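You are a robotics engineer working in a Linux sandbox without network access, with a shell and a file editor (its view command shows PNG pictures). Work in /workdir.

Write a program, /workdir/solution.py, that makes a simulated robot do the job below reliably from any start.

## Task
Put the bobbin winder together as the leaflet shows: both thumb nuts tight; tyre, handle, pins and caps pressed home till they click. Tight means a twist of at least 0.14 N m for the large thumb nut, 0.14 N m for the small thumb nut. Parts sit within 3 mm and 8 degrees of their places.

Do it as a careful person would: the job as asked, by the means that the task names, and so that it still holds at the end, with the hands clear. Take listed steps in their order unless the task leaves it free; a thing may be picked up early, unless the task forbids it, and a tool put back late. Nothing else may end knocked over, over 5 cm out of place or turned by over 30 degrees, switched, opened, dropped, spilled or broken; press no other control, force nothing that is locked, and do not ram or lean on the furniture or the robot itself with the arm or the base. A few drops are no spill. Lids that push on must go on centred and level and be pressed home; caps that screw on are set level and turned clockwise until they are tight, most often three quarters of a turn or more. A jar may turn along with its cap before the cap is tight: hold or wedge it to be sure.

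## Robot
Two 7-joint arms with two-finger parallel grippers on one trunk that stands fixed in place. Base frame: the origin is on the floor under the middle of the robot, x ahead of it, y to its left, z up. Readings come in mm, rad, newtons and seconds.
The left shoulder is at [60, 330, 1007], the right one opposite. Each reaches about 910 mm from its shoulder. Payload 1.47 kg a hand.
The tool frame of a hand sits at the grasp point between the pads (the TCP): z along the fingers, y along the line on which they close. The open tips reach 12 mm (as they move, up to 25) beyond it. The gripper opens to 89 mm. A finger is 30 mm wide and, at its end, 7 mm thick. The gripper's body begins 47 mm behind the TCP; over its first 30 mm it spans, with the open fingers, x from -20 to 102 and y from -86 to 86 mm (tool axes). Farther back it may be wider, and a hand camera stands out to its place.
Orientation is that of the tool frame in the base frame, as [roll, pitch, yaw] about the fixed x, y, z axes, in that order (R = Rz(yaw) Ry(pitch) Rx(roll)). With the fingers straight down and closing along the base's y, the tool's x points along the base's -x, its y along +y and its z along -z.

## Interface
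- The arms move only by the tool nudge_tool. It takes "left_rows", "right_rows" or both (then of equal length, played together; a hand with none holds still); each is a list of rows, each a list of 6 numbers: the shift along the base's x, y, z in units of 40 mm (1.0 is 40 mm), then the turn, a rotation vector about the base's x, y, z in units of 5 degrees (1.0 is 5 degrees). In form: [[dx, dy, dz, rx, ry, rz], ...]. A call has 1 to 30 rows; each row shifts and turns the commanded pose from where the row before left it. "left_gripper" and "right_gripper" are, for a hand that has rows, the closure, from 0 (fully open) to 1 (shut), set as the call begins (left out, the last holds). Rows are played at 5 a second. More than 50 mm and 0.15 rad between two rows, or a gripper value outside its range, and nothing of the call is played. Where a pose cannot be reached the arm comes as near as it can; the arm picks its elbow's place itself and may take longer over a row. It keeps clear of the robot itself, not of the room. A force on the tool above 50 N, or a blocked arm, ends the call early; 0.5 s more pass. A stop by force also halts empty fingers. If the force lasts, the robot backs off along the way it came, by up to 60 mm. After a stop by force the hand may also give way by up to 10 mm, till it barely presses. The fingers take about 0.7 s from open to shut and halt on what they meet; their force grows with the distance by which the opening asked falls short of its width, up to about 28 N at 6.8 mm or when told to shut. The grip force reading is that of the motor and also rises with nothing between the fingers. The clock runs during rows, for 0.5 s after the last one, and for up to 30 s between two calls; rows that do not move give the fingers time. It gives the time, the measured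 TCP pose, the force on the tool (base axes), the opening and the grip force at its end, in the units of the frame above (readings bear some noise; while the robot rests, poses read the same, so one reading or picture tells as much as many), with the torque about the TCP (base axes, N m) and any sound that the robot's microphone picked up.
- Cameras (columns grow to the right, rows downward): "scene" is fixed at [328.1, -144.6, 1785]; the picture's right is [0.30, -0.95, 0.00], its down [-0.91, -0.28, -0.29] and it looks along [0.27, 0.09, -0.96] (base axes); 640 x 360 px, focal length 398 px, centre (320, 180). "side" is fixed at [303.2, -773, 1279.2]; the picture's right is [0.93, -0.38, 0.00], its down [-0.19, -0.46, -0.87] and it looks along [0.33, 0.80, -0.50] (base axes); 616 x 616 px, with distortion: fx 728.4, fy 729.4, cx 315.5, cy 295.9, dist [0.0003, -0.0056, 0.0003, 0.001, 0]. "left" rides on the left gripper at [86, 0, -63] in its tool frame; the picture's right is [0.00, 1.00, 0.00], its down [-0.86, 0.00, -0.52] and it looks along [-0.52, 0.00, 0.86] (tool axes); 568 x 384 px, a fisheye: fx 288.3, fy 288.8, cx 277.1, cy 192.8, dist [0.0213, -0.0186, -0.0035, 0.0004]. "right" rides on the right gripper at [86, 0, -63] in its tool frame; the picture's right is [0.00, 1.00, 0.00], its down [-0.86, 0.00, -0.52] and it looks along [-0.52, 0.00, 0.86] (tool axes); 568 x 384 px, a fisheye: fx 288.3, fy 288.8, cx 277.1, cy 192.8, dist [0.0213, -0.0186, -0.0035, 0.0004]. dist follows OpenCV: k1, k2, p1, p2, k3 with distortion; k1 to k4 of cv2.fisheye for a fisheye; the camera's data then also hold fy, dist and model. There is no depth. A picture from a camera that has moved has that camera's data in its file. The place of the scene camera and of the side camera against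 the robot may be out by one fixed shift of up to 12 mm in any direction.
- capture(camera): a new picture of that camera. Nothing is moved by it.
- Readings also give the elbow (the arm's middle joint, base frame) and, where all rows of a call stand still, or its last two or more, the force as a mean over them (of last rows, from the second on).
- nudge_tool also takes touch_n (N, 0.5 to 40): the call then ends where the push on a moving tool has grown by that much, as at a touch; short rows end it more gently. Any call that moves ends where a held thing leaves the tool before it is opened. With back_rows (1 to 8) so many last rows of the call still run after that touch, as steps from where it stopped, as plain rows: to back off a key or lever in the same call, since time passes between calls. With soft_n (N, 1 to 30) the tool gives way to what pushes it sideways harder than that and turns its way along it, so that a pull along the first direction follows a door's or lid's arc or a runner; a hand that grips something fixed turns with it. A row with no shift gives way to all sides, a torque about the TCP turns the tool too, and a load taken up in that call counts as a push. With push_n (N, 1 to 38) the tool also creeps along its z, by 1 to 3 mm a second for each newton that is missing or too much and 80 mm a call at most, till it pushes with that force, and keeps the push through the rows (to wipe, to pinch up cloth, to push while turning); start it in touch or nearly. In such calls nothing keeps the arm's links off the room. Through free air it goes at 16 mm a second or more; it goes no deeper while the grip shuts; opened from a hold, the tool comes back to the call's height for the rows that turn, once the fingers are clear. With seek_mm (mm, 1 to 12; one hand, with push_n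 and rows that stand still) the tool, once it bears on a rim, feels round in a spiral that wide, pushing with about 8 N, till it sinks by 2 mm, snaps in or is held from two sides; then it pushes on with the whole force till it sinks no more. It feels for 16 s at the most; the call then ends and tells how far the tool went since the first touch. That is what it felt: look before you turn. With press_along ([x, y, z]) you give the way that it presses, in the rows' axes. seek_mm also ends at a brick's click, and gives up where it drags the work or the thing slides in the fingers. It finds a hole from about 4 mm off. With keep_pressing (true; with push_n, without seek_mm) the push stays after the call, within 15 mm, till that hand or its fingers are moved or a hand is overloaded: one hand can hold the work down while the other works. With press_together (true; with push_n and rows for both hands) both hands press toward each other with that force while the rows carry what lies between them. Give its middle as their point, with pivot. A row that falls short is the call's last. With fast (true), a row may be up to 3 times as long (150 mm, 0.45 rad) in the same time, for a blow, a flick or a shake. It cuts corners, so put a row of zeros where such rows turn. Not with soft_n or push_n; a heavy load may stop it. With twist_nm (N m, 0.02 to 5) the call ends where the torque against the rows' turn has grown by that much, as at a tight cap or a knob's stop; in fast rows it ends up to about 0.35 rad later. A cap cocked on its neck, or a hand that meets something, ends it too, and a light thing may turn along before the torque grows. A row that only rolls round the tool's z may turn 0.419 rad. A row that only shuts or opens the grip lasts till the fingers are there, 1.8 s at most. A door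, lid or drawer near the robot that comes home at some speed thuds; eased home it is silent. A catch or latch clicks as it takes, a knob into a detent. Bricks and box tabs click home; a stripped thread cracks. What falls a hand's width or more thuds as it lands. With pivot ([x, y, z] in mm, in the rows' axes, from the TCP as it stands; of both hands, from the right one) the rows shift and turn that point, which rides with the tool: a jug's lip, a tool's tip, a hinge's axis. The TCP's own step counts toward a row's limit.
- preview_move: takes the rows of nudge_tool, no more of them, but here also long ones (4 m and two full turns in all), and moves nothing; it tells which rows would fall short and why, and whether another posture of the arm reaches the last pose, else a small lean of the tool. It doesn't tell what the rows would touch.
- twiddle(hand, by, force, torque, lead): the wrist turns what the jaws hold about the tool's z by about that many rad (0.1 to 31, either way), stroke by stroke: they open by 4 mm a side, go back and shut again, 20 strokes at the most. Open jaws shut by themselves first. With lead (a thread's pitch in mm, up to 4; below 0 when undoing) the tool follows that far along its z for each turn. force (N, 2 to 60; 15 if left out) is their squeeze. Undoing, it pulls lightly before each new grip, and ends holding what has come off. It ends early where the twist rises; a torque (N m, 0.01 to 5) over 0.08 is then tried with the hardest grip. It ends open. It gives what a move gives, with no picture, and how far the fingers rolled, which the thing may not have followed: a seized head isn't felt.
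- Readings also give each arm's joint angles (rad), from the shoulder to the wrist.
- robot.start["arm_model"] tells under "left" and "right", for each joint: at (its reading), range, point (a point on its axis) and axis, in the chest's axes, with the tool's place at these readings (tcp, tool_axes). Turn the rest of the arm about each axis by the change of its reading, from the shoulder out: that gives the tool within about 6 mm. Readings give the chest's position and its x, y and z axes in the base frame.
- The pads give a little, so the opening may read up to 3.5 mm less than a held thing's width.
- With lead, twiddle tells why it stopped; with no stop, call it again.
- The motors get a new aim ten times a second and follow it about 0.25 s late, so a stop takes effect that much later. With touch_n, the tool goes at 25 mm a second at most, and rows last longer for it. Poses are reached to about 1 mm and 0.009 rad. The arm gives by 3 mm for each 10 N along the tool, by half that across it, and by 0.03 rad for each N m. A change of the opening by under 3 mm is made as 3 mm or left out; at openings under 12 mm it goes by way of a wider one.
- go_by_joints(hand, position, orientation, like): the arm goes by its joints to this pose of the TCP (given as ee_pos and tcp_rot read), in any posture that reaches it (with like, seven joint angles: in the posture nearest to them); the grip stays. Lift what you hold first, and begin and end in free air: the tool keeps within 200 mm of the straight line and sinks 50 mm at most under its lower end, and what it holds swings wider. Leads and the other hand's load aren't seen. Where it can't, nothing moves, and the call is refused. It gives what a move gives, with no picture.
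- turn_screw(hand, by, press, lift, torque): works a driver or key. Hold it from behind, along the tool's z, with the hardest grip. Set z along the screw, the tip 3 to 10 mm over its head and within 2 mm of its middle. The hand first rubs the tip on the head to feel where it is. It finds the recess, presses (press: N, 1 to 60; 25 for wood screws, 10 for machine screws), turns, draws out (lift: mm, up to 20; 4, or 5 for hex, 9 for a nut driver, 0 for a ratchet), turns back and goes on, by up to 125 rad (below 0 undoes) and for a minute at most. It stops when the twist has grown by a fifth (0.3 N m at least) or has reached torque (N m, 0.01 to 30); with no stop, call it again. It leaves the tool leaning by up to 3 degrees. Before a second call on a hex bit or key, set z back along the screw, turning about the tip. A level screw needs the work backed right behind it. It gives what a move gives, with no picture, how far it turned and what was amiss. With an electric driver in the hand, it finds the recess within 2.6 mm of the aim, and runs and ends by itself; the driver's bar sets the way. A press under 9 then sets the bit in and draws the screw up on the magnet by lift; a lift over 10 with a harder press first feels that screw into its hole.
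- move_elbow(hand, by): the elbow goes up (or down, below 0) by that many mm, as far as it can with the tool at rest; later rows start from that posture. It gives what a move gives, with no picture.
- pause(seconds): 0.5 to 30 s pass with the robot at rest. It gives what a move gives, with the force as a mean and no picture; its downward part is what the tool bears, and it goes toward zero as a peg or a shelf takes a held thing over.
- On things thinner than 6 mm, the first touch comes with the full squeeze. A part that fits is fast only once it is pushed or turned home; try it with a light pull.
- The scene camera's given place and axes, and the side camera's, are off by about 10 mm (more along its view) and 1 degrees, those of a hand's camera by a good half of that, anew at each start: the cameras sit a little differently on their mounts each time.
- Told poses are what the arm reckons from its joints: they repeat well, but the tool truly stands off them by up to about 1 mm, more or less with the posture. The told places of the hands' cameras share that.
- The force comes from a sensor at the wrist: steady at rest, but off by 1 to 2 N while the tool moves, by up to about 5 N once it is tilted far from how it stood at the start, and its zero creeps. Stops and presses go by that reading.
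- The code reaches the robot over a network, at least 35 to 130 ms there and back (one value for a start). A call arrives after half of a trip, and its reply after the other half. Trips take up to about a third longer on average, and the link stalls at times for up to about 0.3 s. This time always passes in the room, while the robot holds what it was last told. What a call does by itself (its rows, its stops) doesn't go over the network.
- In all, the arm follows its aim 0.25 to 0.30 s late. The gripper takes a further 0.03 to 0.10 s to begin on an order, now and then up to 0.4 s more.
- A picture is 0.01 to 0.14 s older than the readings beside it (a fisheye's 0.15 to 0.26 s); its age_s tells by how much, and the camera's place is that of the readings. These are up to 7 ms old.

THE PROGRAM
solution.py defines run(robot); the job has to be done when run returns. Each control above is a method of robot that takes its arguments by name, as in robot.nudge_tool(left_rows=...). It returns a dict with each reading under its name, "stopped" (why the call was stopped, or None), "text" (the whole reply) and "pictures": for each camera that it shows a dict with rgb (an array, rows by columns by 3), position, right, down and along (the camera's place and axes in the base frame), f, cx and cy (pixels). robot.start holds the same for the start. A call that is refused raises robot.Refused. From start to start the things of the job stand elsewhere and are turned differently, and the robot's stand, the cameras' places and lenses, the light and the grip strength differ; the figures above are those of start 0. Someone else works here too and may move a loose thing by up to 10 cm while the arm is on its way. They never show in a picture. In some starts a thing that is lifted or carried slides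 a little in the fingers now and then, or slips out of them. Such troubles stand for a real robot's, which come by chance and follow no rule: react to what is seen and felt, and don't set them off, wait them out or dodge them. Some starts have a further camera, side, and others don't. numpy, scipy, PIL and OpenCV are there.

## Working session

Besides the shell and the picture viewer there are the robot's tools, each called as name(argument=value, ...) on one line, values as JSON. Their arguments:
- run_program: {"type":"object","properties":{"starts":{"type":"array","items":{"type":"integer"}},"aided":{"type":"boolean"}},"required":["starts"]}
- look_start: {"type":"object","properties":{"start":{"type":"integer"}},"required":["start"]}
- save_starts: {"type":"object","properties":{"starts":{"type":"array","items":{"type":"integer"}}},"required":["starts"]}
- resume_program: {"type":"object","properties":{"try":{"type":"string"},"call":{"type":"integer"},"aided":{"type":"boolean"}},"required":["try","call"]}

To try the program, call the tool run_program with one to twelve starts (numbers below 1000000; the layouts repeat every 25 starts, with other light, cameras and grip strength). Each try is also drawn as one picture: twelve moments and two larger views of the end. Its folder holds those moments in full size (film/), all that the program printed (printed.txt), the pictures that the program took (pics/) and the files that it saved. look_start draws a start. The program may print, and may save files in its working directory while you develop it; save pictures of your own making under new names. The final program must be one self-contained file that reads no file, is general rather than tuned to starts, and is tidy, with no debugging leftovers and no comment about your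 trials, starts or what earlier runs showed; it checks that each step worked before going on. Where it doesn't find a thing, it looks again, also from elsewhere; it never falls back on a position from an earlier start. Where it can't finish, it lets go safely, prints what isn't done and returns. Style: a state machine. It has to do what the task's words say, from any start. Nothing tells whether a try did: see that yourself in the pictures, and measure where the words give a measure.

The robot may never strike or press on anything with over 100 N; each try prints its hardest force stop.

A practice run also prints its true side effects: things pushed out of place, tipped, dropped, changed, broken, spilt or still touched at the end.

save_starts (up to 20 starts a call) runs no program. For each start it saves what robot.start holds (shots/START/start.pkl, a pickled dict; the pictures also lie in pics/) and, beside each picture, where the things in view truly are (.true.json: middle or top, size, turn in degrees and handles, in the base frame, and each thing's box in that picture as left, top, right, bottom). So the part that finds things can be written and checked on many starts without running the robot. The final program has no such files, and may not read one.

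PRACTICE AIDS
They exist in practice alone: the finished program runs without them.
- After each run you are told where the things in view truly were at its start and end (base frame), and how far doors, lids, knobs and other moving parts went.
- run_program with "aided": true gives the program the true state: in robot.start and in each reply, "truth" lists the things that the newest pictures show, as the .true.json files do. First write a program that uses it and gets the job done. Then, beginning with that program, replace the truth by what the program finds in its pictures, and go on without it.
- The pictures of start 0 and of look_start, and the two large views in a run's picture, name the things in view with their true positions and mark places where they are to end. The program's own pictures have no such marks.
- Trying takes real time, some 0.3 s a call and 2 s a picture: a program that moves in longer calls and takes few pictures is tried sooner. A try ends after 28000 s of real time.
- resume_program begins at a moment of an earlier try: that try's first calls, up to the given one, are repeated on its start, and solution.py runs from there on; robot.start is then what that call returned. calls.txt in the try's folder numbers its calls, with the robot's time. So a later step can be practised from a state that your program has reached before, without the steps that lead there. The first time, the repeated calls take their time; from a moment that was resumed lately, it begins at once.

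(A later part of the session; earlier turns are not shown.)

run_program(starts=[138,90,102,109], aided=true)

```text
start 138: the program ran to its end; ended at 724 s after 560 calls; force stops 0; side effects: none; picture: runs/072_start138/film.png
truly, at the start (base frame, mm): brass spacer middle [627.0, 17.0, 745.0], turned -110.0 degrees; brass spacer middle [516.0, -281.0, 745.0], turned -26.0 degrees; bobbin spindle middle [845.0, -24.0, 761.0], turned 13.0 degrees; brass bobbin middle [578.0, -401.0, 746.0], turned -142.0 degrees; drive wheel middle [686.0, -434.0, 753.0], turned 145.0 degrees; tension disc middle [602.0, 230.0, 758.0], turned -90.0 degrees; tension disc middle [602.0, 290.0, 758.0], turned -90.0 degrees; tension spring middle [637.0, 119.0, 746.0], turned 46.0 degrees; felt pad middle [677.0, 245.0, 758.0], turned -90.0 degrees; cotton spool middle [772.0, 315.0, 769.0], turned -90.0 degrees; rubber tyre middle [560.0, -197.0, 750.0], turned 70.0 degrees; bobbin cap middle [672.0, -210.0, 755.0], turned -90.0 degrees; large thumb nut middle [525.0, 34.0, 747.0], turned 109.0 degrees; crank handle middle [716.0, -178.0, 757.0], turned 28.0 degrees; small thumb nut middle [577.0, 119.0, 746.0], turned -32.0 degrees; spool pin middle [714.0, 484.0, 748.0], turned 35.0 degrees
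truly, at the end (base frame, mm): brass spacer middle [627.0, 17.0, 745.0], turned -110.0 degrees; brass spacer middle [516.0, -281.0, 745.0], turned -26.0 degrees; bobbin spindle middle [845.0, -24.0, 761.0], turned 13.0 degrees; brass bobbin middle [578.0, -401.0, 746.0], turned -142.0 degrees; drive wheel middle [686.0, -434.0, 753.0], turned 145.0 degrees; tension disc middle [602.0, 230.0, 758.0], turned -90.0 degrees; tension disc middle [602.0, 290.0, 758.0], turned -90.0 degrees; tension spring middle [637.0, 119.0, 746.0], turned 46.0 degrees; felt pad middle [767.0, 132.0, 780.0], turned -97.0 degrees; cotton spool middle [767.0, 133.0, 804.0], turned -113.0 degrees; rubber tyre middle [560.0, -197.0, 750.0], turned 70.0 degrees; bobbin cap middle [672.0, -210.0, 755.0], turned -90.0 degrees; large thumb nut middle [525.0, 34.0, 747.0], turned 109.0 degrees; crank handle middle [716.0, -178.0, 757.0], turned 28.0 degrees; small thumb nut middle [577.0, 119.0, 746.0], turned -32.0 degrees; spool pin middle [767.0, 132.0, 795.0], turned 171.0 degrees

start 90: the program ran to its end; ended at 610 s after 448 calls; force stops 0; side effects: none; picture: runs/072_start90/film.png
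truly, at the start (base frame, mm): brass spacer middle [530.0, 205.0, 745.0], turned 25.0 degrees; brass spacer middle [747.0, -253.0, 753.0], turned -6.0 degrees; bobbin spindle middle [572.0, 178.0, 761.0], turned 177.0 degrees; brass bobbin middle [643.0, -106.0, 754.0], turned -171.0 degrees; drive wheel middle [584.0, 12.0, 753.0], turned 85.0 degrees; tension disc middle [602.0, 280.0, 758.0], turned -90.0 degrees; tension disc middle [602.0, 340.0, 758.0], turned -90.0 degrees; tension spring middle [713.0, 249.0, 754.0], turned -43.0 degrees; felt pad middle [677.0, 295.0, 758.0], turned -90.0 degrees; cotton spool middle [772.0, 365.0, 769.0], turned -90.0 degrees; rubber tyre middle [791.0, -76.0, 752.0], turned -47.0 degrees; bobbin cap middle [669.0, -158.0, 755.0], turned -86.0 degrees; large thumb nut middle [807.0, -358.0, 747.0], turned 102.0 degrees; crank handle middle [614.0, 87.0, 748.0], turned 82.0 degrees; small thumb nut middle [714.0, 512.0, 746.0], turned -127.0 degrees; spool pin middle [787.0, 306.0, 756.0], turned 165.0 degrees
truly, at the end (base frame, mm): brass spacer middle [530.0, 205.0, 745.0], turned 25.0 degrees; brass spacer middle [747.0, -253.0, 753.0], turned -6.0 degrees; bobbin spindle middle [572.0, 178.0, 761.0], turned 177.0 degrees; brass bobbin middle [643.0, -106.0, 754.0], turned -171.0 degrees; drive wheel middle [584.0, 12.0, 753.0], turned 85.0 degrees; tension disc middle [602.0, 280.0, 758.0], turned -90.0 degrees; tension disc middle [602.0, 340.0, 758.0], turned -90.0 degrees; tension spring middle [713.0, 249.0, 754.0], turned -43.0 degrees; felt pad middle [767.0, 182.0, 780.0], turned -105.0 degrees; cotton spool middle [766.0, 183.0, 804.0], turned -120.0 degrees; rubber tyre middle [791.0, -76.0, 752.0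], turned -47.0 degrees; bobbin cap middle [669.0, -158.0, 755.0], turned -86.0 degrees; large thumb nut middle [807.0, -358.0, 747.0], turned 102.0 degrees; crank handle middle [614.0, 87.0, 748.0], turned 82.0 degrees; small thumb nut middle [714.0, 512.0, 746.0], turned -127.0 degrees; spool pin middle [767.0, 182.0, 795.0], turned 59.0 degrees

start 102: the program ran to its end; ended at 478 s after 375 calls; force stops 0; side effects: none; picture: runs/072_start102/film.png
truly, at the start (base frame, mm): brass spacer middle [640.0, -291.0, 753.0], turned -76.0 degrees; brass spacer middle [563.0, 43.0, 745.0], turned -168.0 degrees; bobbin spindle middle [587.0, -441.0, 749.0], turned 12.0 degrees; brass bobbin middle [532.0, -241.0, 746.0], turned 19.0 degrees; drive wheel middle [806.0, -366.0, 761.0], turned 87.0 degrees; tension disc middle [604.0, 189.0, 758.0], turned -91.0 degrees; tension disc middle [605.0, 249.0, 758.0], turned -91.0 degrees; tension spring middle [661.0, 472.0, 746.0], turned 168.0 degrees; felt pad middle [679.0, 204.0, 758.0], turned -91.0 degrees; cotton spool middle [775.0, 273.0, 769.0], turned -91.0 degrees; rubber tyre middle [682.0, -439.0, 744.0], turned -17.0 degrees; bobbin cap middle [672.0, -260.0, 755.0], turned -90.0 degrees; large thumb nut middle [720.0, -249.0, 755.0], turned 149.0 degrees; crank handle middle [816.0, 12.0, 748.0], turned 89.0 degrees; small thumb nut middle [768.0, 221.0, 754.0], turned 33.0 degrees; spool pin middle [529.0, 271.0, 748.0], turned -133.0 degrees
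truly, at the end (base frame, mm): brass spacer middle [640.0, -291.0, 753.0], turned -76.0 degrees; brass spacer middle [563.0, 43.0, 745.0], turned -168.0 degrees; bobbin spindle middle [587.0, -441.0, 749.0], turned 12.0 degrees; brass bobbin middle [532.0, -241.0, 746.0], turned 19.0 degrees; drive wheel middle [806.0, -366.0, 761.0], turned 87.0 degrees; tension disc middle [604.0, 189.0, 758.0], turned -91.0 degrees; tension disc middle [605.0, 249.0, 758.0], turned -91.0 degrees; tension spring middle [661.0, 472.0, 746.0], turned 168.0 degrees; felt pad middle [767.0, 82.0, 780.0], turned -105.0 degrees; cotton spool middle [766.0, 83.0, 804.0], turned -105.0 degrees; rubber tyre middle [682.0, -439.0, 744.0], turned -17.0 degrees; bobbin cap middle [672.0, -260.0, 755.0], turned -90.0 degrees; large thumb nut middle [720.0, -249.0, 755.0], turned 149.0 degrees; crank handle middle [816.0, 12.0, 748.0], turned 89.0 degrees; small thumb nut middle [768.0, 221.0, 754.0], turned 33.0 degrees; spool pin middle [766.0, 82.0, 795.0], turned 165.0 degrees

start 109: the program ran to its end; ended at 502 s after 387 calls; force stops 0; side effects: none; picture: runs/072_start109/film.png
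truly, at the start (base frame, mm): brass spacer middle [681.0, -288.0, 753.0], turned -97.0 degrees; brass spacer middle [659.0, -327.0, 745.0], turned 76.0 degrees; bobbin spindle middle [539.0, -156.0, 761.0], turned -140.0 degrees; brass bobbin middle [840.0, -24.0, 746.0], turned -95.0 degrees; drive wheel middle [844.0, -205.0, 759.0], turned -121.0 degrees; tension disc middle [589.0, 282.0, 758.0], turned -94.0 degrees; tension disc middle [593.0, 341.0, 758.0], turned -94.0 degrees; tension spring middle [643.0, 517.0, 746.0], turned -153.0 degrees; felt pad middle [664.0, 292.0, 758.0], turned -94.0 degrees; cotton spool middle [764.0, 355.0, 769.0], turned -94.0 degrees; rubber tyre middle [722.0, -238.0, 752.0], turned -121.0 degrees; bobbin cap middle [672.0, -160.0, 755.0], turned -90.0 degrees; large thumb nut middle [558.0, -36.0, 747.0], turned -155.0 degrees; crank handle middle [715.0, -94.0, 756.0], turned -66.0 degrees; small thumb nut middle [796.0, 284.0, 754.0], turned 109.0 degrees; spool pin middle [709.0, 299.0, 756.0], turned -90.0 degrees
truly, at the end (base frame, mm): brass spacer middle [681.0, -288.0, 753.0], turned -97.0 degrees; brass spacer middle [659.0, -327.0, 745.0], turned 76.0 degrees; bobbin spindle middle [539.0, -156.0, 761.0], turned -140.0 degrees; brass bobbin middle [840.0, -24.0, 746.0], turned -95.0 degrees; drive wheel middle [844.0, -205.0, 759.0], turned -121.0 degrees; tension disc middle [589.0, 281.0, 758.0], turned -94.0 degrees; tension disc middle [593.0, 341.0, 758.0], turned -94.0 degrees; tension spring middle [643.0, 517.0, 746.0], turned -153.0 degrees; felt pad middle [767.0, 182.0, 780.0], turned -110.0 degrees; cotton spool middle [767.0, 182.0, 804.0], turned -117.0 degrees; rubber tyre middle [722.0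, -238.0, 752.0], turned -121.0 degrees; bobbin cap middle [672.0, -160.0, 755.0], turned -90.0 degrees; large thumb nut middle [558.0, -36.0, 747.0], turned -155.0 degrees; crank handle middle [715.0, -94.0, 756.0], turned -66.0 degrees; small thumb nut middle [796.0, 283.0, 754.0], turned 109.0 degrees; spool pin middle [767.0, 182.0, 795.0], turned 105.0 degrees
```

```bash
cd /workdir && cp dev/final_b.py solution.py; for f in runs/072_start*/out.txt; do echo $f; grep "      T " $f | tail -6 | sed 's/\.0\b//g' | cut -c1-190; awk '/^VERIFY.*cotton/{f=1} f' $f | grep -E "tip|felt|Fitted|Setback|END|snap|click" | cut -c1-130; done
```

```text
runs/072_start102/out.txt
      T 313 400.4 [763.7, 83.5, 891.9] [0, -0.1, 0.2] [([767, 82, 780], -105, 1), ([767, 82, 795], 165, 1), ([767, 82, 864], -105, 0)]
      T 314 401.2 [764.7, 84.1, 887.4] [-0.1, -0.2, 0] [([767, 82, 780], -105, 1), ([767, 82, 795], 165, 1), ([767, 83, 860], -105, 1)]
      T 315 403.6 [763.4, 84.4, 879.7] [0, -0.2, 0.1] [([767, 82, 780], -105, 0), ([767, 82, 795], 165, 0), ([767, 83, 852], -105, 0)]
      T 316 405.2 [763.6, 83.7, 831.4] [0.8, -0.8, 0.9] [([767, 82, 780], -105, 0), ([767, 82, 795], 165, 0), ([767, 83, 804], -105, 0)]
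      T 317 406 [763.6, 83.9, 831.5] [0.5, -0.3, 0.6] [([767, 82, 780], -105, 1), ([767, 82, 795], 165, 0), ([766, 83, 804], -105, 1)]
      T 318 407.5 [763.5, 83.8, 831.3] [0.3, -0.3, 0.7] [([767, 82, 780], -105, 0), ([767, 82, 795], 165, 0), ([767, 83, 804], -105, 0)]
   tip [-0.52  0.57 -0.05] 0.31
   felt [(0.0, 0.55, 24, 0.34), (8.4, 0.21, -4, 0.14)]
Fitted: cotton spool
    #364 foot [29.4 91.6 69.7] F [ 1.2 -1.  15.9] w 25.5  heard: snap
Fitted: spool cap
END t=478 cpu=60
runs/072_start109/out.txt
      T 319 414.9 [765.8, 181.5, 892.4] [0.6, 0, -0.2] [([767, 182, 780], -109, 0), ([767, 182, 795], 105, 0), ([768, 182, 864], -117, 1)]
      T 320 415.7 [766.7, 183.1, 889.7] [1, -0.9, -0.2] [([767, 182, 780], -109, 0), ([767, 182, 795], 105, 0), ([769, 183, 861], -117, 0)]
      T 321 418.4 [766.3, 183.6, 881.8] [0.5, -0.9, -0.1] [([767, 182, 780], -109, 1), ([767, 183, 795], 105, 1), ([768, 183, 853], -117, 0)]
      T 322 420 [766.4, 182.2, 832] [0.4, -0.5, 1.6] [([768, 182, 780], -110, 1), ([768, 182, 795], 105, 1), ([768, 182, 804], -117, 1)]
      T 323 421.4 [765.6, 182.5, 832.3] [1.4, 0, 2.3] [([768, 182, 780], -110, 1), ([767, 182, 795], 105, 1), ([767, 182, 804], -117, 1)]
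      T 324 422.6 [765.5, 182.9, 832.2] [0.1, -0.2, 4.7] [([768, 182, 780], -110, 0), ([767, 182, 795], 105, 1), ([767, 183, 804], -117, 0)]
   tip [-0.11 -0.17  0.05] 0.34
   felt [(0.7, 0.56, 25, 0.35), (8.3, 0.24, -2, 0.14)]
Fitted: cotton spool
    #374 foot [29.6 92.3 67.8] F [ 2.6  0.2 22.4] w 25.2  heard: snap
Fitted: spool cap
END t=502 cpu=66
runs/072_start138/out.txt
      T 498 645.6 [761.2, 134, 891.7] [0.1, 0.7, -0.1] [([768, 132, 780], -97, 1), ([767, 132, 795], 171, 1), ([767, 132, 864], -113, 0)]
      T 499 646.4 [761.5, 134.3, 885.8] [-0.1, 0.7, 0.3] [([768, 132, 780], -97, 1), ([767, 132, 795], 171, 1), ([768, 132, 859], -113, 1)]
      T 500 648.4 [762.4, 134.2, 880.7] [-0.1, 0.6, -0.1] [([768, 132, 780], -97, 1), ([767, 132, 795], 171, 1), ([768, 132, 853], -113, 0)]
      T 501 650 [761.4, 134.1, 830.8] [-0.7, 0, 1.3] [([768, 132, 780], -97, 0), ([767, 132, 795], 171, 1), ([768, 132, 804], -113, 0)]
      T 502 651 [760.5, 134.5, 830.8] [-0.1, 0.1, 1.7] [([767, 132, 780], -97, 1), ([767, 132, 795], 171, 0), ([767, 133, 804], -113, 1)]
      T 503 652.7 [760.7, 134.4, 830.8] [0.1, 0.1, 0.8] [([767, 132, 780], -97, 1), ([767, 132, 795], 171, 0), ([767, 132, 804], -113, 1)]
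   tip [ 0.18  0.07 -0.1 ] 0.26
   felt [(0.1, 0.49, 19, 0.32), (9.1, 0.24, -2, 0.14)]
Fitted: cotton spool
    #549 foot [29.6 91.8 69.8] F [-0.4  0.3 15.9] w 25.9  heard: snap
Fitted: spool cap
END t=724 cpu=125
runs/072_start90/out.txt
      T 351 486.6 [764.9, 184.1, 892] [0.2, 0.6, -0.7] [([768, 182, 780], -104, 0), ([767, 182, 795], 59, 0), ([767, 183, 865], -120, 0)]
      T 352 487.7 [764.9, 181.8, 885.8] [0.1, 0.3, -0.2] [([768, 182, 780], -104, 0), ([767, 182, 795], 59, 0), ([767, 181, 859], -120, 0)]
      T 353 489.8 [764.5, 183.1, 879.3] [1.3, 0.3, -0.5] [([768, 182, 780], -104, 0), ([767, 182, 795], 59, 0), ([766, 182, 852], -120, 0)]
      T 354 491.4 [764.5, 183.3, 830.6] [2.9, 0.3, 1] [([768, 182, 780], -105, 0), ([767, 182, 795], 59, 0), ([766, 182, 804], -120, 0)]
      T 355 492.3 [764.7, 183.2, 830.5] [1.3, 0.6, 1.1] [([768, 182, 780], -105, 0), ([767, 182, 795], 59, 0), ([766, 182, 804], -120, 0)]
      T 356 493.9 [764.7, 183.1, 830.5] [0.9, 0.4, 0.8] [([768, 182, 780], -105, 0), ([767, 182, 795], 59, 0), ([766, 182, 804], -120, 0)]
   tip [ 0.04  0.22 -0.07] 0.34
   felt [(0.4, 0.51, 20, 0.35), (7.8, 0.24, -3, 0.16)]
Fitted: cotton spool
    #439 tcp [ 36.9  90.2 109.5] F [ 0.3  0.3 27.6] w 0.0  heard: snap
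Fitted: spool cap
END t=610 cpu=59
```

```bash
cd /workdir && python dev/build.py /workdir/solution.py && cp solution.py dev/final_c.py && diff dev/final_b.py solution.py
```

```text
unused: ['_', '__init__', '__matmul__', 'inspect', 'leave', 'pick', 'recover', 'screw', 'set_down', 'survey', 'turn_wheel', 'verify']
undefined: []
2835 lines; long: 0
2581a2582,2583
>         if step.kind is SPOOL:      # in one go and along the pin's lean: a rocking pin may shake the bare felt aside
>             arm.glide(self.poised(step.seat - 0.5, 0.4), pace=12)
2584c2586
<         arm.descend(self.poised(step.seat - 3, False), 4, 9)
---
>         arm.descend(self.poised(step.seat - 3, 0), 4, 9)
2654,2655c2656,2657
<     def poised(self, height, centred=True):
<         """The tool's pose that holds the part upright with its foot this high over the base, by default at its post."""
---
>     def poised(self, height, centred=1.0):
>         """The tool's pose that holds the part upright, its foot this high, and this share of the way to its post."""
```

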